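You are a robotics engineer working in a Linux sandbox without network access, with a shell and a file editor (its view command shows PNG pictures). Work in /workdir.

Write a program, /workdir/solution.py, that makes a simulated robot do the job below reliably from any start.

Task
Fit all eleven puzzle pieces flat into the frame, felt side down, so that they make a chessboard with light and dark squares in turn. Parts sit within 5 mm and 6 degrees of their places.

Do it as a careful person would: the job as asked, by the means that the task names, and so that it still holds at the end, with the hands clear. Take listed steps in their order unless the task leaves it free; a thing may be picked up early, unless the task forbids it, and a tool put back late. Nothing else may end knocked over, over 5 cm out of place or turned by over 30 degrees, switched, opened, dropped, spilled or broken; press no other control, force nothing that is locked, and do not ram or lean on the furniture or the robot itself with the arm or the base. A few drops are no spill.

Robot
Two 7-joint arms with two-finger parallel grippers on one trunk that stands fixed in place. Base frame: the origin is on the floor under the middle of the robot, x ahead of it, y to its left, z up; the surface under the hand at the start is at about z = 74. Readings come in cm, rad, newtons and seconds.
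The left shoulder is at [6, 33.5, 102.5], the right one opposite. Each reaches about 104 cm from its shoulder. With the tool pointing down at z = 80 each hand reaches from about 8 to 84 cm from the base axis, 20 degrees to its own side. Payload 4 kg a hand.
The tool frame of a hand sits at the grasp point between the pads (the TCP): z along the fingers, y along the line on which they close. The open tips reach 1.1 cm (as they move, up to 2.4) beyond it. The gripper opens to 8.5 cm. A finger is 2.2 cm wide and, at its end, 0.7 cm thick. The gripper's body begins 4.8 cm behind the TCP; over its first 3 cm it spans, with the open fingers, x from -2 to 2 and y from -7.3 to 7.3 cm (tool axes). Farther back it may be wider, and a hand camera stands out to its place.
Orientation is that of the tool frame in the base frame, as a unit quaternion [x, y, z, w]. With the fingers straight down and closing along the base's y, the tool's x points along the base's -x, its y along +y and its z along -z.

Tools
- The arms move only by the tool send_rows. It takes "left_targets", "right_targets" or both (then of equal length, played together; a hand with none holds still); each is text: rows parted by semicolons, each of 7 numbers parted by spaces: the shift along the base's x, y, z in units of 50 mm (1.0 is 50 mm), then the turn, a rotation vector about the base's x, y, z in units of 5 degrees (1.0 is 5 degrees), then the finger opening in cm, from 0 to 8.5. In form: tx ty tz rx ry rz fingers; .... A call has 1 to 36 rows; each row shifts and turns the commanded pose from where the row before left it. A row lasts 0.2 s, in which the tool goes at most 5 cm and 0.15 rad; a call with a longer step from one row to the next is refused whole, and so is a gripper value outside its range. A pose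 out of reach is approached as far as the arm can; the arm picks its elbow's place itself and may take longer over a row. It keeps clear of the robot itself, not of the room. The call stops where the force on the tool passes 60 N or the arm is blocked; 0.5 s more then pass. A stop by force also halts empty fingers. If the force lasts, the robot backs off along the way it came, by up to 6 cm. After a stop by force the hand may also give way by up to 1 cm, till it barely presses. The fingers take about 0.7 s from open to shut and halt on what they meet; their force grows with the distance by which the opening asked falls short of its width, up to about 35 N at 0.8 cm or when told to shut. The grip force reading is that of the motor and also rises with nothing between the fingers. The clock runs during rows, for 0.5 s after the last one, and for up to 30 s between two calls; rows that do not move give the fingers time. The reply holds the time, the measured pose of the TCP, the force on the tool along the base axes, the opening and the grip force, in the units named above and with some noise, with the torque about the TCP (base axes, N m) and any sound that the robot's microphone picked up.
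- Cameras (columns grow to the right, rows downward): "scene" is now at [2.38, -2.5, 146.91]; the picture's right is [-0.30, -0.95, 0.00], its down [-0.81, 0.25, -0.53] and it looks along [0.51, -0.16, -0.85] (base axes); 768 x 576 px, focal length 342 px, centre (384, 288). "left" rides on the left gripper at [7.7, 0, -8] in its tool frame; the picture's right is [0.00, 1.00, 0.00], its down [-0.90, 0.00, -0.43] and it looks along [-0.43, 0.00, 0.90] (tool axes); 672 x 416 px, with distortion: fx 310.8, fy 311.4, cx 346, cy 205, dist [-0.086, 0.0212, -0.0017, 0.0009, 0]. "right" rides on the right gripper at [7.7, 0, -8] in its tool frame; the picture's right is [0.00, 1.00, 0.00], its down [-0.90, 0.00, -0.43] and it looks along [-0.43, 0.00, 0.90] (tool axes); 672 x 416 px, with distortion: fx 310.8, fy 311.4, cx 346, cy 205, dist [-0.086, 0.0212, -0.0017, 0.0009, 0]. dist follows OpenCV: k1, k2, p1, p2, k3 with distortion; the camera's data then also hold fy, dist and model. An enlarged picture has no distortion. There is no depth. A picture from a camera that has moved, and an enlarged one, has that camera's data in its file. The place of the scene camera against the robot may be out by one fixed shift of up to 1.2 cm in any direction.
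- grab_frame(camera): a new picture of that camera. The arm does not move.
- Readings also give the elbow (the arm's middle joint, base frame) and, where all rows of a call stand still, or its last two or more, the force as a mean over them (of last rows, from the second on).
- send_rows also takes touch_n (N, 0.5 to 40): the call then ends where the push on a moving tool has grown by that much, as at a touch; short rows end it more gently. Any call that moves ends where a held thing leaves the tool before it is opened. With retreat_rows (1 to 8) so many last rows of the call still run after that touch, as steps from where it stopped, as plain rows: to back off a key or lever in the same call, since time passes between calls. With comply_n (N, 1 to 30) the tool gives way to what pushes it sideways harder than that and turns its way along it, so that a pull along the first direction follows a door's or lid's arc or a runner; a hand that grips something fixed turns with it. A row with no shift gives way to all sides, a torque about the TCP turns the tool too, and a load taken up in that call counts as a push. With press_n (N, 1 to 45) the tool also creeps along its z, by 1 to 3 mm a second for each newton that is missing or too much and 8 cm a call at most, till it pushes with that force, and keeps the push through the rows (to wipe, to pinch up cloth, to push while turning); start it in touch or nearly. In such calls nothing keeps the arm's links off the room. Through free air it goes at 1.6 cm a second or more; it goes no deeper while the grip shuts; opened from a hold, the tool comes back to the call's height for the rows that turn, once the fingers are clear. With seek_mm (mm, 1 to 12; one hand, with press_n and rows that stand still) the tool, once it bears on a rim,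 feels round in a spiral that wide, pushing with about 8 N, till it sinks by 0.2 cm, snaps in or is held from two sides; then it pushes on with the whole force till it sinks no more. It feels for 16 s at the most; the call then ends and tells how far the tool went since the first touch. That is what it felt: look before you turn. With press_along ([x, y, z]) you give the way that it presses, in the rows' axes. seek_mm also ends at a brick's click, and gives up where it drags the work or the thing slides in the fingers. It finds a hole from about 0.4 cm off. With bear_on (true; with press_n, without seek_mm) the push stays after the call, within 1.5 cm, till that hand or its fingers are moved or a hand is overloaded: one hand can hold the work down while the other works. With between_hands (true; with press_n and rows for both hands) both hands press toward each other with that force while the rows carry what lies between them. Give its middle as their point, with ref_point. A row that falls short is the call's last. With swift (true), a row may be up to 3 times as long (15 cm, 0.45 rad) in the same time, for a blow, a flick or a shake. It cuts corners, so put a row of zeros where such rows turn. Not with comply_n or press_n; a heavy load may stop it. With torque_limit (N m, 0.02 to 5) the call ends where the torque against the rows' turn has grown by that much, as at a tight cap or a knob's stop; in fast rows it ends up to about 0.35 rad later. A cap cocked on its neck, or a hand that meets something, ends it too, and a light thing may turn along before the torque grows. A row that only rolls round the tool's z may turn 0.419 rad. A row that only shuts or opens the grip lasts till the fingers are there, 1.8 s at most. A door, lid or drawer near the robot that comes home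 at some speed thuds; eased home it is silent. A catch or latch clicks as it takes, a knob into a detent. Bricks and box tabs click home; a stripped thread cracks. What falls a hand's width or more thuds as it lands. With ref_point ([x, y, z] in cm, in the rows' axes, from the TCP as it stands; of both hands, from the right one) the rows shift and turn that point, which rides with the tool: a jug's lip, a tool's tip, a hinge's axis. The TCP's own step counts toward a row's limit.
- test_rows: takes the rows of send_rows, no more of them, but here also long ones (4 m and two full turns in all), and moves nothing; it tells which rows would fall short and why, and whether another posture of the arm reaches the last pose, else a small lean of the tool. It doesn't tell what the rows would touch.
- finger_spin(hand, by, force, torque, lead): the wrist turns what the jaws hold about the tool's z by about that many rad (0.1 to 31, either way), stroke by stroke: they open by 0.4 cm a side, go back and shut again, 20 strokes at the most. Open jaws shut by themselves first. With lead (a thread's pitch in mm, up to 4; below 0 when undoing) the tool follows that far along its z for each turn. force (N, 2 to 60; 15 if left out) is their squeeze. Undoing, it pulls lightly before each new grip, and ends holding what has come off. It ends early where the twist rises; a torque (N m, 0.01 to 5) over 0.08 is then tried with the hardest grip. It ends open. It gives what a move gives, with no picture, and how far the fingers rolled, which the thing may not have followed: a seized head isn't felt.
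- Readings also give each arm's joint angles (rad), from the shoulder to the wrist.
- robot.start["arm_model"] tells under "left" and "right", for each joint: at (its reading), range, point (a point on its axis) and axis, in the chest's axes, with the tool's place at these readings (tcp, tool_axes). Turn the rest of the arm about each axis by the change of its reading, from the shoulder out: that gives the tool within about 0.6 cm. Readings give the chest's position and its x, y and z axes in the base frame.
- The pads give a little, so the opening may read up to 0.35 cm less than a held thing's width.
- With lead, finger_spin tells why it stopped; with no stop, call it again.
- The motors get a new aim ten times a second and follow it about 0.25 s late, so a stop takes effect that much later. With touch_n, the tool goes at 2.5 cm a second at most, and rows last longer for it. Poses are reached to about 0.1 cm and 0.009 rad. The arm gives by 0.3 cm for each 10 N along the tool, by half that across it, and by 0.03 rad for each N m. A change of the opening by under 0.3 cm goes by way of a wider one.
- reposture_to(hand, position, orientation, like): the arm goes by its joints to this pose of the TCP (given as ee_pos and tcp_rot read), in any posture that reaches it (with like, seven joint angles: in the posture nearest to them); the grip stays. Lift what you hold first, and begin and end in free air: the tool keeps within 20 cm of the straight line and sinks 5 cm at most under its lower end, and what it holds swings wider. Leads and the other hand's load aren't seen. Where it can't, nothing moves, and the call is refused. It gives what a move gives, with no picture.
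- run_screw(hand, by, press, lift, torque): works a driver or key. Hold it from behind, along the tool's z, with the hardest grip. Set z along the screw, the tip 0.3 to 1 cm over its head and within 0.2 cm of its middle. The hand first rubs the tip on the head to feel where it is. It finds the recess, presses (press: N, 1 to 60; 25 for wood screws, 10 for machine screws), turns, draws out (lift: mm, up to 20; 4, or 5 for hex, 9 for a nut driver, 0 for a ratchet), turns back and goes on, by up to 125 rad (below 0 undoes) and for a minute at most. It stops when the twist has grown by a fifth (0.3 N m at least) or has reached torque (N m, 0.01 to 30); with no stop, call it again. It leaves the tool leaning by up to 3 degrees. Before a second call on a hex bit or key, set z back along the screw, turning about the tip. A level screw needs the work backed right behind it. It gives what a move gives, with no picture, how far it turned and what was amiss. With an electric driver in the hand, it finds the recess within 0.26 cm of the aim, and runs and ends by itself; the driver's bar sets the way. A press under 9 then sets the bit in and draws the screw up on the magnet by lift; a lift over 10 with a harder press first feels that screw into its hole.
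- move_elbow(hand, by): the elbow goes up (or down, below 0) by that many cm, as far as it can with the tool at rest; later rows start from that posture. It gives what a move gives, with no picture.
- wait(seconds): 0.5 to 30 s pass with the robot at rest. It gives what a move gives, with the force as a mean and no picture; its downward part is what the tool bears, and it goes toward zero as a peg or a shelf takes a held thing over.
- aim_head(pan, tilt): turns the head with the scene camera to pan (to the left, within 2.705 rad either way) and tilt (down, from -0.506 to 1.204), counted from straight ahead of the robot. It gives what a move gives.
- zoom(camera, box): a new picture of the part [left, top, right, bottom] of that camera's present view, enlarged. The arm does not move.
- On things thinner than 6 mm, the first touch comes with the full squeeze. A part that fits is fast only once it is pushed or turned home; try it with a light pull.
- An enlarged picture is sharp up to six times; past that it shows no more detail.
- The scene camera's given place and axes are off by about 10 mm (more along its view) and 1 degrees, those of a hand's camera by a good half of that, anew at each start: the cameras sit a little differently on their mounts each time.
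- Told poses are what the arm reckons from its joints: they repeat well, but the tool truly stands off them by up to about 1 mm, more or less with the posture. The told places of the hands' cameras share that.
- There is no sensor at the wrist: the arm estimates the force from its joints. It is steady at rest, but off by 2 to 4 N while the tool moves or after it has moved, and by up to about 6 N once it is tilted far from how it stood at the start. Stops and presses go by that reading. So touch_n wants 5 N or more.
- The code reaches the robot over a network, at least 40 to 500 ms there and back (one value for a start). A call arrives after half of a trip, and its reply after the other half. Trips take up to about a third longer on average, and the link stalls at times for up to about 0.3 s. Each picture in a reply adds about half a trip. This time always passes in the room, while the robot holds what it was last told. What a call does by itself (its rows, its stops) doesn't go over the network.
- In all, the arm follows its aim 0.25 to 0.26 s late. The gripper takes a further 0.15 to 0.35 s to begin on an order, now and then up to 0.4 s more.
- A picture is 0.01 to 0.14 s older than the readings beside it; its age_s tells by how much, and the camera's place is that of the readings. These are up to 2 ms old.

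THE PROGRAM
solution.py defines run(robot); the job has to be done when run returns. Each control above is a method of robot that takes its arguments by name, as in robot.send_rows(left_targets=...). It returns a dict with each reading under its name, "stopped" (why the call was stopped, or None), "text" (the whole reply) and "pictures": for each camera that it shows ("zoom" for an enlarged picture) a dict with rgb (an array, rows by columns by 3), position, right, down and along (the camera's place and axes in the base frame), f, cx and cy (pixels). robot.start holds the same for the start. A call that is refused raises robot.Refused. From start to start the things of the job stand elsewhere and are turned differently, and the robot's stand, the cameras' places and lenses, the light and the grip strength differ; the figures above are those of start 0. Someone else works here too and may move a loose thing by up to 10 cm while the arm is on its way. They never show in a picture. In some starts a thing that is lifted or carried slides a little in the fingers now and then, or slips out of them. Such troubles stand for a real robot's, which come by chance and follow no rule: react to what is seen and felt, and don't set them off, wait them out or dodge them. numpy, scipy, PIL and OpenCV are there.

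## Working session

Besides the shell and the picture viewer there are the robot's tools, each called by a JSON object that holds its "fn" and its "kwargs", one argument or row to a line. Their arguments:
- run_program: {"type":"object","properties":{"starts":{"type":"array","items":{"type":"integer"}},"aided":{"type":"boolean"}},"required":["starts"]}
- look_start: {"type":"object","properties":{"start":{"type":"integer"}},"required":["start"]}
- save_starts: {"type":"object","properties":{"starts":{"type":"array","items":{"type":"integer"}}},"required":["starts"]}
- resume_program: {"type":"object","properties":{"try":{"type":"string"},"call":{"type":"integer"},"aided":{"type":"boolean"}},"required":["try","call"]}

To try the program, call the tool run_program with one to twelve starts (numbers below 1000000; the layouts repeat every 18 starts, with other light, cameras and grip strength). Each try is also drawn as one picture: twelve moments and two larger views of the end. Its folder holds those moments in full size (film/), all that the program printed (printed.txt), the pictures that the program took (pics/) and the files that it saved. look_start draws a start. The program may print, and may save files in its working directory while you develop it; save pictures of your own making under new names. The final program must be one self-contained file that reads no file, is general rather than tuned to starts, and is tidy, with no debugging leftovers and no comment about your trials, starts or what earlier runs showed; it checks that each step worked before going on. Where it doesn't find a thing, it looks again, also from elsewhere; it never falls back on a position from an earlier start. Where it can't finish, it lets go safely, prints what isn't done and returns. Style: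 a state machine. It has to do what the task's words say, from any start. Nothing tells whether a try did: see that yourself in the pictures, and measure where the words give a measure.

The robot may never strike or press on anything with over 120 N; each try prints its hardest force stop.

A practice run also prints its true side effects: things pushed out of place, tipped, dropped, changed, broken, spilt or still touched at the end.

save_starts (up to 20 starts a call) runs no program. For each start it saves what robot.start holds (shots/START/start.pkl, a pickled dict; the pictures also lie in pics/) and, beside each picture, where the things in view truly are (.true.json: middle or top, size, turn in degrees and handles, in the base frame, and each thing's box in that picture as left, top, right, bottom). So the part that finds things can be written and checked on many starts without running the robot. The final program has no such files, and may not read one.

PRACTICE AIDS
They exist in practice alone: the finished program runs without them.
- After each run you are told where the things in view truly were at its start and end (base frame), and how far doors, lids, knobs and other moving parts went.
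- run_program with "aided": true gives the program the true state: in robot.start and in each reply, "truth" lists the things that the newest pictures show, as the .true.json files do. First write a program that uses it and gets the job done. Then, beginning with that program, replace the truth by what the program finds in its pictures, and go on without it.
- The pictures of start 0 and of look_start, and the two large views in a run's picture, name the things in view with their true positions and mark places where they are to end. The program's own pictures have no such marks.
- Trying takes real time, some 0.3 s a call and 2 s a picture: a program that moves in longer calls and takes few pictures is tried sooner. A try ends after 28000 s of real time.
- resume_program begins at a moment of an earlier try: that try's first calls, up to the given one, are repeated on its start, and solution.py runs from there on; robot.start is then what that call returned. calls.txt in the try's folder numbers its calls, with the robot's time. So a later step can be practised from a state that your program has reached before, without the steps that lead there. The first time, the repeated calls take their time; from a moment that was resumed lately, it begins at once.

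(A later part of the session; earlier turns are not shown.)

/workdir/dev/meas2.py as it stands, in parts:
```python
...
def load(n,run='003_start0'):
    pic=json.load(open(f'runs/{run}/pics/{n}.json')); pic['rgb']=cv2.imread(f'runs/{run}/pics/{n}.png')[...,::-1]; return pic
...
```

View /workdir/tmp/a.png

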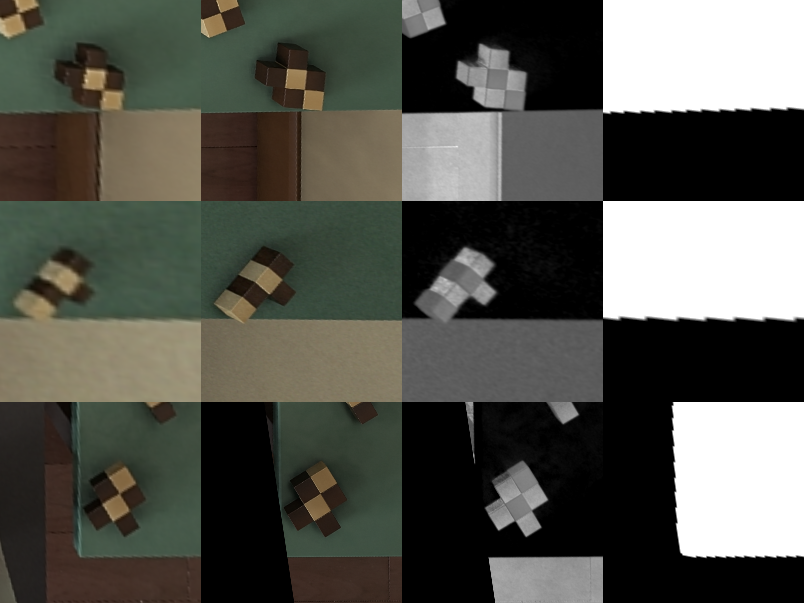

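```bash
cd /workdir && ls -R src dev | head -50 && cat src/a_geometry.py
```

```text
dev:
col.py
exlib.py
lib.py
meas1.py
meas2.py
shapes.py
t_survey.py
tile.py
v1.py

src:
a_geometry.py
b_vision.py
"""Fit the eleven pieces of a chessboard puzzle into their frame.

The head camera finds the frame and the pieces. The hand cameras are calibrated on a piece and
then measure each piece before the grip, in the fingers, and against the frame and its neighbours.
A planner picks the turn of the board, the order, the arm and the grip, and sets a piece down for
a new grip where no single grip serves. A state machine runs the job and checks every step.

Lengths are in cm, angles in rad, and a pose is a 4 x 4 matrix.
"""
from collections import Counter, namedtuple
from itertools import product

import cv2
import numpy as np
from scipy.ndimage import distance_transform_edt, gaussian_filter1d
from scipy.optimize import least_squares, linear_sum_assignment
from scipy.spatial.transform import Rotation

DEG = np.pi / 180
UP = np.array([0.0, 0.0, 1.0])
SIDES = ((1, 0), (0, 1), (-1, 0), (0, -1))

# The puzzle: each piece from above, row by row, with its light and dark squares.
PATTERNS = ("L./DL/LD/D.", ".DL/.LD/LD.", ".L.L/LDLD", ".D/DL/.D/.L", "LD/DL/L./D.", "LD/DL/.D",
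            ".D./DLD/.DL", ".DL/DLD/..L", "LDL/DL./L..", ".D./DL./LDL", "LDLD/DL..")
CELL, THICK, BEVEL = 2.0, 1.8, 0.05
PLAY = 0.1                          # gap between neighbours in the finished board
FRAME_OUT, FRAME_IN = 9.65, 8.05    # half widths of the frame
RIM, FLOOR = 1.6, 0.8               # heights over the table
SEAT = FLOOR + THICK                # top of a piece that lies in the frame

# The robot.
TABLE_Z = 74.0                      # rough height of the table; the arms feel for the true one
UPPER_ARM, FOREARM, WRIST = 42.07, 31.44, 30.95
CAMERA_AT = np.array([7.7, 0.0, -8.0])
WIDE_OPEN = 8.5
PAD = 1.1                           # half width of a finger

# Kinds of edge that the cameras measure.
BETWEEN, LIGHT_SIDE, DARK_SIDE, RIM_TOP, RIM_FOOT = range(5)


# ------------------------------------------------------------------------------------ poses

def make_pose(rotation, position):
    pose = np.zeros(np.shape(rotation)[:-2] + (4, 4))
    pose[..., :3, :3], pose[..., :3, 3], pose[..., 3, 3] = rotation, position, 1.0
    return pose


def flat_pose(x, y, z, yaw=0.0):
    return make_pose(Rotation.from_rotvec(yaw * UP).as_matrix(), (x, y, z))


def twist(values):
    """The pose for a shift and a rotation vector."""
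    return make_pose(Rotation.from_rotvec(values[3:]).as_matrix(), values[:3])


def untwist(pose):
    return np.r_[pose[:3, 3], Rotation.from_matrix(pose[:3, :3]).as_rotvec()]


def between(first, second):
    """The second pose as seen from the first."""
    return np.linalg.inv(first) @ second


def place(pose, points):
    """Points given in a pose's frame, in the outer frame; takes a stack of poses too."""
    return points @ np.swapaxes(pose[..., :3, :3], -1, -2) + pose[..., None, :3, 3]


def raised(pose, height):
    pose = pose.copy()
    pose[..., 2, 3] += height
    return pose


def yaw_of(pose):
    return np.arctan2(pose[..., 1, 0], pose[..., 0, 0])


def slope_of(pose):
    return np.arccos(np.clip(pose[..., 2, 2], -1, 1))


def flattened(pose, z):
    return flat_pose(pose[0, 3], pose[1, 3], z, yaw_of(pose))


def wrap(angle, period=2 * np.pi):
    return (angle + period / 2) % period - period / 2


def unit(vectors):
    return vectors / np.maximum(np.linalg.norm(vectors, axis=-1, keepdims=True), 1e-9)


def ramp(values, low, high):
    return np.clip((values - low) / (high - low), 0, 1)


def mismatch(first, second):
    """Distance and angle between two poses."""
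    step = untwist(between(first, second))
    return np.linalg.norm(step[:3]), np.linalg.norm(step[3:])


def tool_axes(yaw, lean):
    """Fingers down and the camera toward yaw; a lean swings the fingertips to the camera's side."""
    ahead = np.array([np.cos(yaw), np.sin(yaw), 0.0])
    x = np.cos(lean) * ahead + np.sin(lean) * UP
    z = np.sin(lean) * ahead - np.cos(lean) * UP
    return np.column_stack([x, np.cross(z, x), z])


# --------------------------------------------------------------------------------- the hand

def tip_reach(opening):
    """How far the fingertips stand beyond the TCP."""
    return np.interp(opening, (0, 2, 3, 4, 5, 6, 7, 8.5), (2.40, 2.44, 2.38, 2.27, 2.11, 1.90, 1.63, 1.12))


def finger_points(opening):
    """Points all over both fingers, in the tool frame."""
    levels = ((0, PAD, 0.7), (0.5, PAD, 0.8), (1, PAD, 0.9), (2, PAD, 1.4), (3.5, 1.4, 2.4))
    return np.array([(x * half, side * (opening / 2 + y * thick), tip_reach(opening) - back)
                     for (back, half, thick), side, x, y
                     in product(levels, (-1, 1), (-1, -0.5, 0, 0.5, 1), (0, 0.5, 1))])


def body_points():
    """Points on the gripper's linkage, body and camera, in the tool frame."""
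    linkage = product((-2, 2), (-5.5, -3, 0, 3, 5.5), (-3.0,))
    body = product((-2, 2), (-7.3, -4, 0, 4, 7.3), (-4.8,))
    barrel = product((-4.5, 0, 4.5), (-4.5, 0, 4.5), (-9.0, -15.0))
    camera = product((5.3, 10.5), (-2.5, 2.5), (-7.0, -12.0))
    return np.array([*linkage, *body, *barrel, *camera])


def hand_boxes(tool, opening):
    """The fingers and the body as boxes that can hide things from the hand's camera."""
    tip, half = tip_reach(opening), opening / 2
    boxes = [((-2.0, -7.3, -12.0), (2.0, 7.3, -4.8))]
    for wide, out, low, high in ((PAD, 1.2, tip - 2, tip), (1.4, 2.6, tip - 4.5, tip - 2), (2.0, 4.0, -4.8, tip - 4.5)):
        boxes += [((-wide, half, low), (wide, half + out, high)), ((-wide, -half - out, low), (wide, -half, high))]
    return tool, np.array(boxes)


def hidden(points, eye, solids, margin=0.2):
    """Which points lie behind one of the solids, each a pose with its boxes."""
    result = np.zeros(len(points), bool)
    for pose, boxes in solids:
        inverse = np.linalg.inv(pose)
        start, end = place(inverse, points)[:, None], place(inverse, eye[None])
        way = np.where(abs(end - start) < 1e-9, 1e-9, end - start)
        low, high = (boxes[:, 0] - margin - start) / way, (boxes[:, 1] + margin - start) / way
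        enter, leave = np.minimum(low, high).max(2), np.maximum(low, high).min(2)
        result |= ((enter < leave) & (leave > 0) & (enter < 1)).any(1)
    return result


# ------------------------------------------------------------------------------- the puzzle

Grip = namedtuple("Grip", "tool width lean depth cost")


class Shape:
    """One piece. Its frame lies in the middle of its top, z up."""

    def __init__(self, pattern):
        squares = [(x, -y, mark == "L") for y, row in enumerate(pattern.split("/"))
                   for x, mark in enumerate(row) if mark != "."]
        grid = np.array(squares)[:, :2]
        self.cells = CELL * (grid - (grid.min(0) + grid.max(0)) / 2)
        self.light = np.array([light for _, _, light in squares])
        self.tops = np.c_[self.cells, np.zeros(len(grid))]
        self.boxes = np.stack([self.tops - (CELL / 2, CELL / 2, THICK), self.tops + (CELL / 2, CELL / 2, 0)], 1)
        self.corners = np.array([(x + dx, y + dy, z) for (x, y), dx, dy, z
                                 in product(self.cells, (-1, 1), (-1, 1), (0, -THICK))])
        self.edges = self._edges({(x, y) for x, y, _ in squares}, squares)
        self.grips = self._grips()

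    def _edges(self, taken, squares):
        """Rows of point, outward normal and kind along the edges of the top."""
        rows = []
        for (x, y, light), middle in zip(squares, self.cells):
            for nx, ny in SIDES:
                inner = (x + nx, y + ny) in taken
                if inner and not light:
                    continue
                kind = BETWEEN if inner else LIGHT_SIDE if light else DARK_SIDE
                out = CELL / 2 if inner else (CELL - PLAY) / 2
                rows += [(middle[0] + nx * out - ny * s, middle[1] + ny * out + nx * s, -BEVEL, nx, ny, 0, kind)
                         for s in np.linspace(-0.6, 0.6, 5)]
        return np.array(rows)

    def _grips(self):
        """All tool poses in which both pads meet flat, opposite sides of the piece."""
        grips = []
        pad = np.array(list(product(np.linspace(-PAD, PAD, 23), np.arange(0.05, 3, 0.1))))
        for yaw, lean, depth in product(np.arange(4) * 90 * DEG, np.array([-18, 0, 10, 18, 25, 31, 37]) * DEG,
                                        (0.78, 1.35)):
            axes = tool_axes(yaw, lean)
            ahead = np.array([np.cos(yaw), np.sin(yaw), 0.0])
            along, across = self.tops @ ahead, self.tops @ axes[:, 1]
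            tip_z = PAD * abs(np.sin(lean)) - depth
            points = pad[:, :1] * axes[:, 0] - pad[:, 1:] * axes[:, 2] + tip_z * UP
            patch = points[points[:, 2] < 0] @ ahead
            for at in np.arange(-4, 4.01, 0.25):
                near = (along + 1.25 > at + patch.min()) & (along - 1.25 < at + patch.max())
                if not near.any():
                    continue
                low, high = across[near].min(), across[near].max()
                width = high - low + CELL - PLAY
                on_cell = abs(at + patch[:, None] - along) <= CELL / 2 + 1e-6
                both = (on_cell & (abs(across - low) < 0.1)).any(1) & (on_cell & (abs(across - high) < 0.1)).any(1)
                if width > 6 or both.mean() < 0.7 or np.ptp(patch[both]) < 1.2:
                    continue
                lever = abs(at + patch[both].mean() - along.mean())
                cost = (1.5 * (1 - both.mean()) + 0.35 * lever + 0.1 * lever ** 2 + 0.7 * (depth < 1)
                        + abs(lean) / (25 * DEG) + 0.6 * (lean < 0) + 0.3 * (width > 5) + 0.2 * (width < 3))
                tip = at * ahead + (low + high) / 2 * axes[:, 1] + tip_z * UP
                grips.append(Grip(make_pose(axes, tip - tip_reach(width) * axes[:, 2]), width, lean, depth, cost))
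        return sorted(grips, key=lambda grip: grip.cost)


def frame_edges():
    """Rows of point, outward normal and kind round the frame, whose own frame lies on the table."""
    return np.array([(nx * FRAME_OUT - ny * s, ny * FRAME_OUT + nx * s, z, nx, ny, 0, kind)
                     for (nx, ny), s, (z, kind)
                     in product(SIDES, np.linspace(-9.2, 9.2, 47), ((RIM, RIM_TOP), (0, RIM_FOOT)))])


def square_of(points):
    """Column and row of the board's squares under points given in the frame's own frame."""
    return np.floor(points[..., :2] / CELL + 4).astype(int)


def solve_puzzle(shapes):
    """The pose of every piece in the frame, such that the colours alternate."""
    options = [[] for _ in range(64)]
    for index, shape in enumerate(shapes):
        for turn, column, row in product(range(4), range(8), range(8)):
            pose = flat_pose(0, 0, SEAT, turn * 90 * DEG)
            pose[:2, 3] = CELL * (np.array([column, row]) - 3.5) - place(pose, shape.tops)[0, :2]
            squares = square_of(place(pose, shape.tops))
            if squares.min() >= 0 and squares.max() < 8 and np.all(squares.sum(1) % 2 == shape.light):
                bits = [int(bit) for bit in squares @ (1, 8)]
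                options[min(bits)].append((index, sum(1 << bit for bit in bits), pose))

    def fill(covered, chosen):
        if len(chosen) == len(shapes):
            return [chosen[index] for index in range(len(shapes))]
        first_free = (~covered & (covered + 1)).bit_length() - 1
        for index, bits, pose in options[first_free]:
            if index not in chosen and not covered & bits:
                solution = fill(covered | bits, {**chosen, index: pose})
                if solution:
                    return solution
        return None

    return fill(0, {})


class Puzzle:
    """The pieces, their places in the frame, and the gaps that their true poses leave."""
    WALL = -1

    def __init__(self):
        self.shapes = [Shape(pattern) for pattern in PATTERNS]
        self.slots = solve_puzzle(self.shapes)
        self.owner = {}
        for index, (shape, slot) in enumerate(zip(self.shapes, self.slots)):
            self.owner.update({tuple(square): index for square in square_of(place(slot, shape.tops))})
        self.joints = []
        for (column, row), index in self.owner.items():
            for nx, ny in SIDES:
                other = self.owner.get((column + nx, row + ny), self.WALL)
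                if other < index:
                    middle = CELL * (np.array([column, row]) - 3.5) + (nx, ny)
                    self.joints += [(index, other, middle + (-ny * s, nx * s), (nx, ny)) for s in (-0.9, 0.9)]
        self.closing = np.zeros((len(self.joints), len(self.shapes), 3))
        for k, (index, other, point, (nx, ny)) in enumerate(self.joints):
            for piece, sign in ((index, 1), (other, -1)):
                if piece != self.WALL:
                    x, y = point - self.slots[piece][:2, 3]
                    self.closing[k, piece] = sign * np.array([nx, ny, x * ny - y * nx])

    def neighbours(self, index, side):
        """The pieces, or the wall, that a piece meets on one side."""
        return {self.owner.get((column + side[0], row + side[1]), self.WALL)
                for (column, row), owner in self.owner.items() if owner == index} - {index}

    def offset(self, index, pose):
        """Shift and turn of a pose in the frame from the piece's place."""
        slot = self.slots[index]
        return np.r_[pose[:2, 3] - slot[:2, 3], wrap(yaw_of(pose) - yaw_of(slot))]

    def best_pose(self, index, seated, alone=False):
        """Where a piece leaves the widest gaps, and the narrowest of them.

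        The pieces still to come are fitted in as well, unless it is to be placed alone.
        """
        free = [index] if alone else [k for k in range(len(self.shapes)) if k == index or k not in seated]
        present = {self.WALL, *seated, *free}
        rows = [k for k, (a, b, _, _) in enumerate(self.joints) if {a, b} <= present and {a, b} & set(free)]
        gaps = PLAY - sum((self.closing[rows, k] @ self.offset(k, pose) for k, pose in seated.items() if k != index),
                          np.zeros(len(rows)))
        closing = self.closing[rows][:, free].reshape(len(rows), -1)
        wanted, stiff = (2.3 if alone else 1.0) * PLAY, np.tile((1, 1, 6), len(free))

        def residuals(moves):
            return np.r_[np.maximum(wanted - gaps + closing @ moves, 0) ** 2 / PLAY, 0.1 * stiff * moves]

        moves = least_squares(residuals, np.zeros(3 * len(free))).x if rows else np.zeros(3)
        x, y, turn = moves.reshape(-1, 3)[free.index(index)]
        slot = self.slots[index]
        narrowest = (gaps - closing @ moves).min() if rows else wanted
        return flat_pose(slot[0, 3] + x, slot[1, 3] + y, SEAT, yaw_of(slot) + turn), narrowest
```

```bash
cd /workdir && cat src/b_vision.py && cat dev/lib.py && cat dev/t_survey.py
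```

```text
# ----------------------------------------------------------------------------------- vision

Fit = namedtuple("Fit", "pose support spread marks")
Marks = namedtuple("Marks", "points pixels normals")

# How far a fit may stray from its first guess: x, y, z and the turns about them.
ON_TABLE = np.array([2, 2, 0.1, 0.25 * DEG, 0.25 * DEG, 20 * DEG])
FLAT = np.array([2, 2, 0.005, 0.02 * DEG, 0.02 * DEG, 20 * DEG])
LEVEL = np.array([2, 2, 1.0, 0.4 * DEG, 0.4 * DEG, 20 * DEG])
ANY_WAY = np.array([2, 2, 1.0, 10 * DEG, 10 * DEG, 20 * DEG])


class View:
    """A picture without distortion, with the solids that hide parts of it."""

    def __init__(self, picture, mount=np.eye(4), solids=()):
        axes = np.column_stack([picture["right"], picture["down"], picture["along"]])
        self.told = make_pose(Rotation.from_matrix(axes).as_matrix(), picture["position"])
        self.pose = self.told @ mount
        self.eye = self.pose[:3, 3]
        self.focal = picture["f"]
        self.centre = np.array([picture["cx"], picture["cy"]]) - 0.5
        self.solids = list(solids)
        self.rgb = np.asarray(picture["rgb"], np.float32)
        self.size = np.array(self.rgb.shape[1::-1])
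        red, self.green, blue = cv2.split(cv2.GaussianBlur(self.rgb, (0, 0), 0.8) + 4)
        hue = np.log(self.green / red)
        greenish = (hue > 0.08) & (self.green > 1.04 * blue)
        self.warmth = (np.median(hue[greenish]) if greenish.sum() > 3000 else 0.2) - hue
        self.table = (self.warmth < 0.11) & (self.green > blue)

    def to_pixels(self, local):
        return local[..., :2] / np.maximum(local[..., 2:], 1e-3) * self.focal + self.centre

    def project(self, points):
        return self.to_pixels((points - self.eye) @ self.pose[:3, :3])

    def on_plane(self, pixels, z):
        rays = np.c_[(pixels - self.centre) / self.focal, np.ones(len(pixels))] @ self.pose[:3, :3].T
        return self.eye + rays * (z - self.eye[2]) / np.minimum(rays[:, 2:], -0.05)

    def sees(self, points, solids=(), border=3):
        pixels = self.project(points)
        inside = np.all((pixels > border) & (pixels < self.size - 1 - border), axis=1)
        return inside & ~hidden(points, self.eye, [*self.solids, *solids])

    def sample(self, image, points, outside=0.0):
        """An image's values where a grid of points in space appears in it."""
        return cv2.remap(np.asarray(image, np.float32), self.project(points).astype(np.float32), None,
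                         cv2.INTER_LINEAR, borderValue=outside)

    def table_brightness(self, points):
        table = self.sample(self.table, points) > 0.99
        if table.sum() > 100:
            return np.median(self.sample(self.green, points)[table])
        return np.median(self.green[self.table]) if self.table.sum() > 500 else 1.1 * np.median(self.green)


def square_grid(middle, z, count, step):
    """Points on a level square, indexed [y, x], with count steps to each side of the middle."""
    x, y = np.meshgrid(*(c + step * np.arange(-count, count + 1) for c in middle[:2]))
    return np.dstack([x, y, np.full_like(x, z)])


def turned(image, yaw):
    """A square map in axes that are turned by yaw about its middle."""
    middle = (len(image) - 1) / 2
    return cv2.warpAffine(image, cv2.getRotationMatrix2D((middle, middle), yaw / DEG, 1), image.shape[::-1])


def find_marks(view, pose, edges, reach):
    """Seek each model edge in the picture, at most reach away from where the pose puts it."""
    points, normals, kinds = place(pose, edges[:, :3]), edges[:, 3:6] @ pose[:3, :3].T, edges[:, 6].astype(int)
    pixels = view.project(points)
    tangents = view.project(points + 0.1 * np.cross(pose[:3, 2], normals)) - pixels
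    across = unit(tangents[:, ::-1] * (1, -1))
    scale = np.sum(across * (view.project(points + 0.1 * normals) - pixels), axis=1) / 0.1
    across *= np.sign(scale)[:, None]
    limit = np.maximum(reach * abs(scale), 1.5)
    steps = np.arange(-np.ceil(limit.max()) - 3, np.ceil(limit.max()) + 3.1, 0.5)
    lines = pixels[:, None] + across[:, None] * steps[:, None]
    profile = np.mean([cv2.remap(view.rgb, (lines + k * tangents[:, None]).astype(np.float32), None,
                                 cv2.INTER_LINEAR, borderMode=cv2.BORDER_REPLICATE) for k in (-1.2, -0.6, 0, 0.6, 1.2)], 0)
    fall = -2 * gaussian_filter1d(profile, 2.0, axis=1, order=1)
    weights = np.array([(0.7, 0.7, -0.4), (0.9, 0.6, -0.5), (0, 0, 0), (1, -1, 0), (1, -1, 0)])
    strength = np.where(kinds[:, None] == DARK_SIDE, np.linalg.norm(fall, axis=2) * 0.7,
                        np.einsum("nsc,nc->ns", fall, weights[kinds]))
    peaks = np.zeros_like(strength)
    peaks[:, 1:-1] = strength[:, 1:-1] * (strength[:, 1:-1] >= np.maximum(strength[:, :-2], strength[:, 2:]))
    nearness = np.maximum(1 - 0.5 * (steps / limit[:, None]) ** 2, 0) * (abs(steps) <= limit[:, None])
    best, rows = np.clip((peaks * nearness).argmax(1), 1, len(steps) - 2), np.arange(len(edges))
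    before, peak, after = (strength[rows, best + k] for k in (-1, 0, 1))
    offset = steps[best] + 0.25 * (before - after) / np.minimum(before - 2 * peak + after, -1e-6)
    needed = np.array([5.0, 5.0, 3.0, 2.5, 1.5])[kinds]
    found = (peaks * nearness)[rows, best] > needed
    return Marks(edges[found, :3], (pixels + across * offset[:, None])[found], across[found])


def mark_errors(view, in_camera, marks):
    """How far each mark lies off its edge, in cm at the thing, and what is normal for that."""
    local = place(in_camera, marks.points)
    size = local[:, 2] / view.focal
    return np.sum((view.to_pixels(local) - marks.pixels) * marks.normals, axis=1) * size, np.hypot(0.02, 0.3 * size)


def visible_edges(view, pose, edges, solids):
    """The edges that stand out in a view: those between squares and those on the outline."""
    points, kinds = place(pose, edges[:, :3]), edges[:, 6]
    facing = np.sum(unit(view.eye - points) * (edges[:, 3:6] @ pose[:3, :3].T), axis=1)
    clear = (kinds == BETWEEN) | np.where(kinds == RIM_FOOT, facing > 0, facing < 0)
    return edges[clear & view.sees(points, solids)]


def fit_pose(view, guess, edges, freedom, reaches=(0.5, 0.2, 0.1), solids=()):
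    """Move a thing's pose until its edges lie on those of the picture.

    The result tells which share of the visible edges bears the pose out, and how sure it is.
    """
    pose, support, spread = guess, 0.0, freedom
    marks = Marks(np.zeros((0, 3)), np.zeros((0, 2)), np.zeros((0, 2)))
    for reach in reaches:
        shown = visible_edges(view, pose, edges, solids)
        marks = find_marks(view, pose, shown, reach) if len(shown) >= 10 else marks
        if len(shown) < 10 or len(marks.points) < 8:
            return Fit(guess, 0.0, freedom, marks)
        for _ in range(6):
            in_camera = between(view.pose, pose)
            errors, noise = mark_errors(view, in_camera, marks)
            local = place(in_camera, marks.points)
            push = np.c_[marks.normals, -np.sum(marks.normals * local[:, :2], axis=1) / local[:, 2]] @ in_camera[:3, :3]
            jacobian = np.c_[push, np.cross(marks.points, push)]
            weights = 1 / (1 + (errors / np.maximum(reach / 3, 1.5 * noise)) ** 2) ** 2 / noise ** 2 / 2
            information = jacobian.T @ (weights[:, None] * jacobian) + np.diag(freedom ** -2.0)
            slope = jacobian.T @ (weights * errors) + untwist(between(guess, pose)) / freedom ** 2
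            pose = pose @ twist(-np.linalg.solve(information, slope))
        good = abs(errors) < 2.2 * noise
        support, spread = good.sum() / len(shown), np.sqrt(np.diag(np.linalg.inv(information)))
    return Fit(pose, support, spread, Marks(*(part[good] for part in marks)))


def match_shapes(view, shapes, middle, z, radius):
    """For each shape, the score and the pose of its best match with its top at z, near the middle.

    Every square that the picture bears out counts for the match and every other against it.
    """
    step = 0.2
    inner = int(radius / step)
    count = int(np.hypot(inner, inner) + 5.5 / step)
    grid = square_grid(middle, z, count, step)
    not_table = ramp(view.warmth, 0.07, 0.19)
    solid = np.min([view.sample(not_table, grid - depth * UP, 1.0) for depth in (0, 0.5, 1.0, 1.5)], axis=0)
    light = ramp(view.sample(view.green, grid) / view.table_brightness(grid), 1.0, 1.3)
    seen = view.sees(grid.reshape(-1, 3), border=0).reshape(solid.shape)
    maps = [(np.where(seen, 2 * solid * share - 1, -0.3)).astype(np.float32) for share in (1 - light, light)]
    quarter_turns = [[np.rint(place(flat_pose(0, 0, 0, k * 90 * DEG), shape.tops)[:, :2] / step).astype(int)
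                      for k in range(4)] for shape in shapes]
    best = [(-np.inf, None)] * len(shapes)
    for yaw in np.arange(0, 90, 3) * DEG:
        means = [cv2.blur(turned(image, yaw), (9, 9)) for image in maps]
        for index, shape in enumerate(shapes):
            for k, cells in enumerate(quarter_turns[index]):
                scores = sum(means[int(is_light)][y - inner:y + inner + 1, x - inner:x + inner + 1]
                             for (x, y), is_light in zip(cells + count, shape.light))
                _, score, _, at = cv2.minMaxLoc(scores)
                if score > best[index][0]:
                    x, y = step * (np.array(at) - inner)
                    best[index] = score, flat_pose(*middle[:2], z, yaw) @ flat_pose(x, y, 0, k * 90 * DEG)
    return best


def match_frame(view, middle, z, radius, solids=()):
    """Score and pose of the best match for a red square rim with the table round it."""
    step = 0.4
    half = int((FRAME_OUT + 1.4) / step)
    grid = square_grid(middle, z + RIM, int(radius / step) + half, step)
    seen = view.sees(grid.reshape(-1, 3), solids, 0).reshape(grid.shape[:2])
    red = (seen * view.sample(2 * ramp(view.warmth, 0.3, 0.6) - 1, grid)).astype(np.float32)
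    green = (seen * view.sample(2.0 * view.table - 1, grid)).astype(np.float32)
    out = abs(square_grid((0, 0), 0, half, step)[..., :2]).max(2)
    rim, ring = (out > FRAME_IN) & (out < FRAME_OUT), out > FRAME_OUT
    best = -np.inf, None
    for yaw in np.arange(0, 90, 3) * DEG:
        scores = sum(cv2.matchTemplate(turned(image, yaw), (mask / mask.sum() / 2).astype(np.float32), cv2.TM_CCORR)
                     for image, mask in ((red, rim), (green, ring)))
        _, score, _, at = cv2.minMaxLoc(scores)
        if score > best[0]:
            x, y = step * (np.array(at) - (len(scores) - 1) / 2)
            best = score, flat_pose(*middle[:2], z, yaw) @ flat_pose(x, y, 0)
    return best


def table_outline(view):
    """The table's top in a picture of the head camera, as a mask."""
    table = cv2.morphologyEx(view.table.astype(np.uint8), cv2.MORPH_OPEN, np.ones((5, 5), np.uint8))
    count, labels, stats, _ = cv2.connectedComponentsWithStats(table)
    mask = np.zeros(table.shape, np.uint8)
    if count > 1:
        areas = stats[1:, cv2.CC_STAT_AREA]
        large = np.isin(labels, 1 + np.flatnonzero(areas > 0.15 * areas.max()))
        cv2.fillConvexPoly(mask, cv2.convexHull(cv2.findNonZero(large.astype(np.uint8))), 1)
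    return mask


def light_spots(view, z):
    """Places on the table with about as much light wood as a piece shows."""
    step = 0.4
    grid = square_grid((55, -8), z, int(72 / step), step)
    table = view.table.astype(np.float32)
    brightness = cv2.blur(view.green * table, (61, 61)) / np.maximum(cv2.blur(table, (61, 61)), 1e-3)
    near_table = cv2.dilate(table_outline(view), np.ones((15, 15), np.uint8)) > 0
    light = view.sample(near_table & (view.green > 1.2 * brightness) & (view.warmth > 0.3), grid) > 0.5
    count, labels = cv2.connectedComponents(cv2.dilate(light.astype(np.uint8), np.ones((5, 5), np.uint8)))
    spots = [grid[light & (labels == label)] for label in range(1, count)]
    return [spot.mean(0) for spot in spots if 2.5 < len(spot) * step ** 2 < 90]


def box_round(view, points, margin, least=0.0):
    """The part of a view, in its own proportions, that holds the points."""
    pixels = view.project(points)
    low, high = pixels.min(0) - margin, pixels.max(0) + margin
    half = view.size / 2 * np.clip(np.max((high - low) / view.size), least, 1)
    middle = np.clip((low + high) / 2, half, view.size - half)
    return [int(round(value)) for value in (*(middle - half), *(middle + half))]


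def solve_mount(sightings, table):
    """How a hand's camera sits on its mount, from fits of one piece in views from several sides.

    Gives the correction to the camera's told pose, the piece's pose and the worst disagreement.
    """
    first = flattened(sightings[0][1].pose, table + THICK)
    view_noise = np.array([0.03, 0.03, 0.03, 0.12 * DEG, 0.12 * DEG, 0.12 * DEG])
    priors = np.r_[[0.6] * 3, [0.7 * DEG] * 3, 3, 3, 0.02, 0.3, np.tile(view_noise, len(sightings))]

    def residuals(values):
        mount, piece = twist(values[:6] * priors[:6]), first @ flat_pose(*(values[6:10] * priors[6:10]))
        parts = [values]
        for (view, fit), noise in zip(sightings, values[10:].reshape(-1, 6)):
            errors, normal = mark_errors(view, between(view.told @ mount @ twist(noise * view_noise), piece), fit.marks)
            parts.append(errors / normal / 1.5)
        return np.concatenate(parts)

    values = least_squares(residuals, np.zeros(len(priors))).x
    found = values * priors
    return twist(found[:6]), first @ flat_pose(*found[6:10]), abs(values[10:]).max()


import glob,pickle,json,time,sys
exec(''.join(open(f).read() for f in sorted(glob.glob('/workdir/src/[a-y]_*.py'))))
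np.set_printoptions(precision=3,suppress=True,linewidth=200)
def draw(view,fits,scale=1):
    im=cv2.resize(view.rgb[...,::-1].astype(np.uint8),None,fx=scale,fy=scale,interpolation=cv2.INTER_CUBIC)
    for pose,edges,marks in fits:
        for p in view.project(place(pose,edges[:,:3])): cv2.circle(im,tuple(np.rint((p+.5)*scale-.5).astype(int)),1,(0,0,255),-1)
        for p in marks.pixels: cv2.circle(im,tuple(np.rint((p+.5)*scale-.5).astype(int)),1,(0,255,0),-1)
    return im
exec(open('dev/lib.py').read())
t=time.time();Z=Puzzle();print(time.time()-t,[len(s.grips) for s in Z.shapes])
FE=frame_edges()
for st in (0,1,2,5,6,7,8,9,12,13,15,16):
    L=pickle.load(open(f'runs/005_start{st}/log.pkl','rb'))
    truth=[t for t in L[0]['truth'] if t['name']=='puzzle piece']; fr=[t for t in L[0]['truth'] if t['name']=='puzzle frame'][0]
    V=[View(l['pic']) for l in L]
    t=time.time()
    s,F=match_frame(V[0],(58,-8),74,45); f=fit_pose(V[0],F,FE,FLAT,(1,0.5,0.3))
    spots=light_spots(V[0],75.8)
    res=[]
    for sp in spots:
        v=([v for v in V[1:] if v.sees(sp+np.array([[5,5,0],[-5,5,0],[5,-5,0],[-5,-5,0.]])).all()]+[V[0]])[0]
        res.append((v,match_shapes(v,Z.shapes,sp,75.8,3)))
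    S=np.array([[m[0] for m in r] for v,r in res])
    r,c=linear_sum_assignment(-S)
    out=[]
    for i,j in sorted(zip(r,c),key=lambda a:a[1]):
        v,m=res[i]; ft=fit_pose(v,m[j][1],Z.shapes[j].edges,FLAT)
        e=min((np.linalg.norm(ft.pose[:2,3]-t['centre'][:2]),wrap(yaw_of(ft.pose)-t['yaw']*DEG)/DEG) for t in truth)
        out.append('%.1f/%+.1f/%.2f/%.1f/%.0f%s'%(S[i,j],S[i,j]-np.delete(S[i],j).max(),ft.support,*e,'*' if v is V[0] else ''))
    print(st,'frame %.2f %.2f'%(s,f.support),f.pose[:2,3]-fr['centre'][:2],'%.1f'%(wrap(yaw_of(f.pose)-fr['yaw']*DEG,np.pi/2)/DEG),len(spots),'others',np.delete(S.max(1),r).round(1),'%.1fs'%(time.time()-t)); print('   ',' '.join(out))
```

View /workdir/start0/pics/000_scene.png

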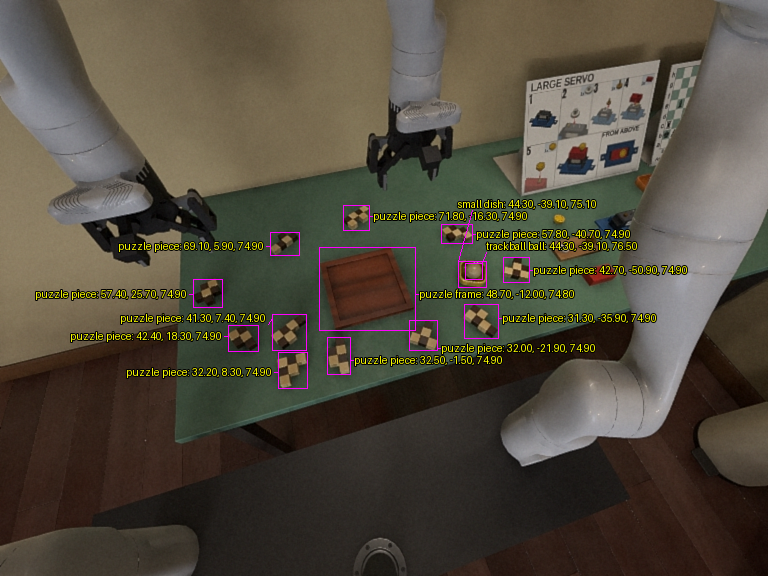

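```bash
cd /workdir && cat dev/exlib.py && ls runs runs/004_start0/pics runs/003_start0/pics | head -80 && python - <<'E'
import json,glob,pickle
import numpy as np
for s in range(18):
    t=json.load(open(f'shots/{s}/pics/000_scene.true.json')) if glob.glob(f'shots/{s}/pics/000_scene.true.json') else None
    if t is None: print(glob.glob(f'shots/{s}/*')+glob.glob(f'shots/{s}/pics/*')); break
    if s==0: print(json.dumps(t)[:600])
E
```

```text
import numpy as np, time, pickle
from scipy.spatial.transform import Rotation as Ro
np.set_printoptions(precision=3,suppress=True,linewidth=200)
def rot(psi,th=0):
    psi,th=np.radians([psi,th]); u=np.array([np.cos(psi),np.sin(psi),0]); k=np.array([0,0,1.])
    x=np.cos(th)*u+np.sin(th)*k; z=np.sin(th)*u-np.cos(th)*k
    return np.column_stack([x,np.cross(z,x),z])
class A:
    def __init__(s,robot,h):
        s.robot=robot;s.h=h;r=robot.start;s.r=r
        s.p=np.array(r[h+'_ee_pos']);s.R=Ro.from_quat(r[h+'_tcp_rot']).as_matrix();s.g=8.5
    def sync(s):
        r=s.r;h=s.h
        s.p=np.array(r[h+'_ee_pos']);s.R=Ro.from_quat(r[h+'_tcp_rot']).as_matrix()
    def show(s,tag):
        r=s.r;h=s.h
        e=np.array(r[h+'_ee_pos'])-s.p; w=Ro.from_matrix(Ro.from_quat(r[h+'_tcp_rot']).as_matrix()@s.R.T).as_rotvec()
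        extra=[l for l in r['text'].split('\n') if not l.startswith(('left_','right_','chest','head','clock')) and 'joints allow' not in l]
        print(tag,'t',r['clock'],'p',r[h+'_ee_pos'],'err',e,np.degrees(w),'F',r[h+'_contact_force'],'g',r[h+'_grip_width'],r[h+'_gripper_force'],'q',r[h+'_joint angles'],r['stopped'],extra)
    def move(s,p=None,R=None,g=None,step=4,still=0,tag='move',**k):
        p=s.p if p is None else np.array(p,float); R=s.R if R is None else R; g=s.g if g is None else g
        d=p-s.p; w=Ro.from_matrix(R@s.R.T).as_rotvec()
        n=int(max(1,np.ceil(np.linalg.norm(d)/step),np.ceil(np.linalg.norm(w)/0.14)))
        row=' '.join('%.5f'%v for v in [*(d/5/n),*(np.degrees(w)/5/n),g])
        s.r=s.robot.send_rows(**{s.h+'_targets':';'.join([row]*n+['0 0 0 0 0 0 %.3f'%g]*still)},**k)
        s.p,s.R,s.g=p,R,g
        s.show(tag)
        if s.r['stopped']: s.sync()
        return s.r
    def wait(s,t):
        s.r=s.robot.wait(seconds=t); s.show('wait')
    def zoom(s,box=(0,0,672,416)):
        z=s.robot.zoom(camera=s.h,box=list(box)); pic=z['pictures']['zoom']
        LOG.append(dict(pic=pic,p=s.p,R=s.R,r={k:v for k,v in s.r.items() if k!='pictures'},truth=z.get('truth')))
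        print('zoom',len(LOG)-1,pic['position'],s.R.T@(pic['position']-np.array(s.r[s.h+'_ee_pos'])))
LOG=[]
def save(): pickle.dump(LOG,open('log.pkl','wb'))
runs:
002_start1
003_start0
004_start0
005_start0
005_start1
005_start12
005_start13
005_start15
005_start16
005_start2
005_start5
005_start6
005_start7
005_start8
005_start9

runs/003_start0/pics:
000_left.json
000_left.png
000_right.json
000_right.png
000_scene.json
000_scene.png
003_right.json
003_right.png
004_zoom.json
004_zoom.png
005_zoom.json
005_zoom.png
006_zoom.json
006_zoom.png
009_zoom.json
009_zoom.png
011_zoom.json
011_zoom.png
013_zoom.json
013_zoom.png
016_zoom.json
016_zoom.png
018_zoom.json
018_zoom.png
020_zoom.json
020_zoom.png
024_zoom.json
024_zoom.png
027_zoom.json
027_zoom.png
029_zoom.json
029_zoom.png
031_zoom.json
031_zoom.png
034_zoom.json
034_zoom.png
035_zoom.json
035_zoom.png

runs/004_start0/pics:
000_left.json
000_left.png
000_right.json
000_right.png
000_scene.json
000_scene.png
009_zoom.json
009_zoom.png
011_zoom.json
011_zoom.png
014_zoom.json
014_zoom.png
016_zoom.json
016_zoom.png
019_zoom.json
019_zoom.png
021_zoom.json
021_zoom.png
{"time_s": 0.0, "things": [{"name": "puzzle frame", "centre": [48.7, -12.0, 74.8], "size": [19.3, 19.3, 1.6], "yaw": -90.0, "tilt": 0, "foot_top_z": [74.0, 75.6], "box": [319, 247, 415, 330]}, {"name": "puzzle piece", "centre": [32.5, -1.5, 74.9], "size": [3.9, 7.9, 1.8], "yaw": 86.0, "tilt": 0, "foot_top_z": [74.0, 75.8], "box": [327, 337, 350, 374]}, {"name": "puzzle piece", "centre": [57.8, -40.7, 74.9], "size": [5.9, 5.9, 1.8], "yaw": 13.0, "tilt": 0, "foot_top_z": [74.0, 75.8], "box": [441, 224, 472, 243]}, {"name": "puzzle piece", "centre": [71.8, -16.3, 74.9], "size": [7.9, 3.9, 1.8], "
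```

View /workdir/runs/003_start0/pics/031_zoom.png

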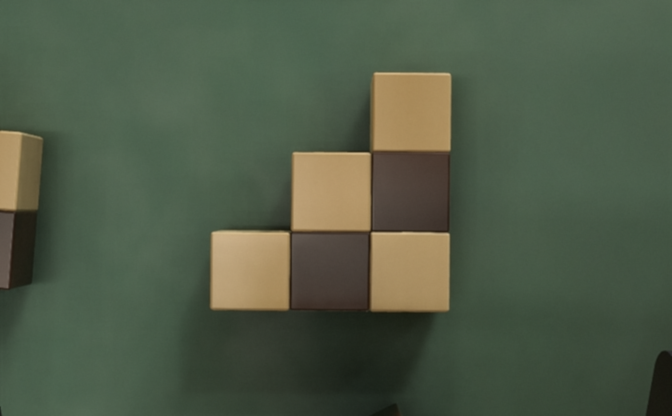

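```bash
cd /workdir && cat runs/003_start0/calls.txt | cut -c1-160 | tail -22 && python - <<'E'
import json,glob,pickle
import numpy as np
for s in range(18):
    t=json.load(open(f'shots/{s}/pics/000_scene.true.json'))['things']
    fr=[x for x in t if x['name']=='puzzle frame']
    print(s,'F',[(x['centre'][:2],x['yaw']) for x in fr],' '.join('(%.0f,%.0f)'%tuple(x['centre'][:2]) for x in t if x['name']=='puzzle piece'),'|',' '.join('%s(%.0f,%.0f)'%(x['name'][:6],*x['centre'][:2]) for x in t if not x['name'].startswith('puzzle')))
E
```

```text
9 10.1 s send_rows
10 10.3 s zoom
11 11.5 s send_rows
12 11.7 s zoom
13 14.6 s send_rows
14 14.7 s zoom
15 16.5 s send_rows
16 16.7 s zoom
17 19.3 s send_rows
18 19.5 s zoom
19 21.8 s send_rows
20 25.7 s send_rows
21 25.9 s zoom
22 28.9 s send_rows
23 29.1 s zoom
24 30.9 s send_rows
25 31.1 s zoom
26 33.6 s send_rows
27 33.8 s zoom
28 35.9 s send_rows
29 36.1 s zoom
30 36.4 s zoom
0 F [([48.7, -12.0], -90.0)] (32,-2) (58,-41) (72,-16) (69,6) (31,-36) (42,18) (57,26) (43,-51) (32,8) (32,-22) (41,7) | trackb(44,-39) small (44,-39)
1 F [([42.0, -15.4], -97.0)] (32,-36) (45,-42) (67,-21) (44,13) (51,-33) (53,25) (32,23) (32,-52) (55,12) (62,-6) (33,6) | trackb(56,-45) small (56,-45)
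2 F [([68.6, 0.2], 166.0)] (47,-28) (34,-48) (47,-18) (43,0) (45,-56) (70,21) (33,-2) (34,-32) (43,20) (37,-13) (30,21) | 
3 F [([53.3, -11.2], -94.0)] (51,-26) (45,-47) (67,-29) (49,24) (35,-27) (36,-17) (71,30) (48,-34) (38,28) (38,4) (60,7) | trackb(60,-44) small (60,-44) new ge(50,-61)
4 F [([49.4, -3.2], -82.0)] (48,-20) (50,-43) (40,-28) (34,25) (31,-42) (69,28) (43,30) (67,-21) (38,13) (30,4) (63,17) | trackb(63,-34) small (63,-34) new ge(45,-56)
5 F [([69.6, -0.2], 3.0)] (61,-16) (57,-40) (82,-21) (74,18) (56,-29) (48,36) (62,21) (48,5) (58,31) (51,-6) (48,18) | trackb(72,-42) small (72,-42)
6 F [([77.7, -5.5], -101.0)] (59,-11) (56,-22) (63,-41) (79,22) (72,-26) (51,9) (58,29) (54,-1) (67,34) (55,18) (64,12) | trackb(76,-41)
7 F [([54.7, 0.8], -176.0)] (64,-34) (51,-48) (50,-29) (74,-12) (52,-19) (50,26) (58,34) (62,-18) (76,25) (67,19) (81,5) | 
8 F [([73.7, -7.0], -90.0)] (57,-11) (59,-29) (66,-50) (83,34) (68,-28) (55,3) (71,18) (78,-29) (72,8) (86,15) (57,14) | trackb(77,-44) small (77,-44) gear c(60,-65) new ge(70,-61)
9 F [([73.1, 7.2], -7.0)] (83,-10) (67,-33) (45,-26) (67,23) (47,-11) (51,-2) (48,37) (71,-12) (56,15) (54,26) (70,38) | 
10 F [([44.2, -8.7], -90.0)] (28,-8) (31,-39) (38,-26) (25,8) (51,-27) (60,31) (43,17) (29,-25) (53,11) (27,24) (35,9) | trackb(46,-38) small (46,-38)
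11 F [([72.1, -15.2], -85.0)] (79,-34) (54,-52) (69,-33) (75,16) (55,-27) (69,5) (54,16) (52,-36) (64,22) (50,-10) (86,1) | trackb(71,-45) small (71,-45) new ge(65,-66) gear c(55,-70)
12 F [([66.7, -7.2], 131.0)] (37,-33) (50,-37) (75,-27) (39,-5) (47,-15) (60,14) (63,28) (37,-50) (41,30) (35,-17) (79,13) | trackb(69,-43) small (69,-43)
13 F [([43.7, -7.0], -90.0)] (37,-27) (32,-49) (50,-34) (60,19) (23,-42) (28,20) (23,32) (64,-14) (56,31) (28,5) (51,11) | trackb(46,-46) small (46,-46)
14 F [([64.3, -9.8], -94.0)] (73,-30) (46,-50) (61,-38) (74,8) (47,-41) (51,12) (64,20) (55,-55) (51,22) (61,10) (46,-1) | trackb(71,-46) small (71,-46)
15 F [([65.5, -15.9], 88.0)] (73,-37) (55,-63) (59,-32) (53,2) (59,-42) (60,11) (75,6) (59,-52) (77,21) (50,-14) (86,-25) | 
16 F [([59.5, -7.0], 106.0)] (78,-25) (53,-49) (39,-25) (42,13) (50,-30) (52,16) (61,12) (38,-41) (71,25) (36,-0) (38,-14) | trackb(64,-42) small (64,-42)
17 F [([54.1, -17.3], 2.0)] (77,-16) (71,-29) (56,-34) (59,12) (48,-43) (78,22) (49,25) (49,-59) (80,11) (44,15) (49,0) | trackb(61,-44) small (61,-44)
```

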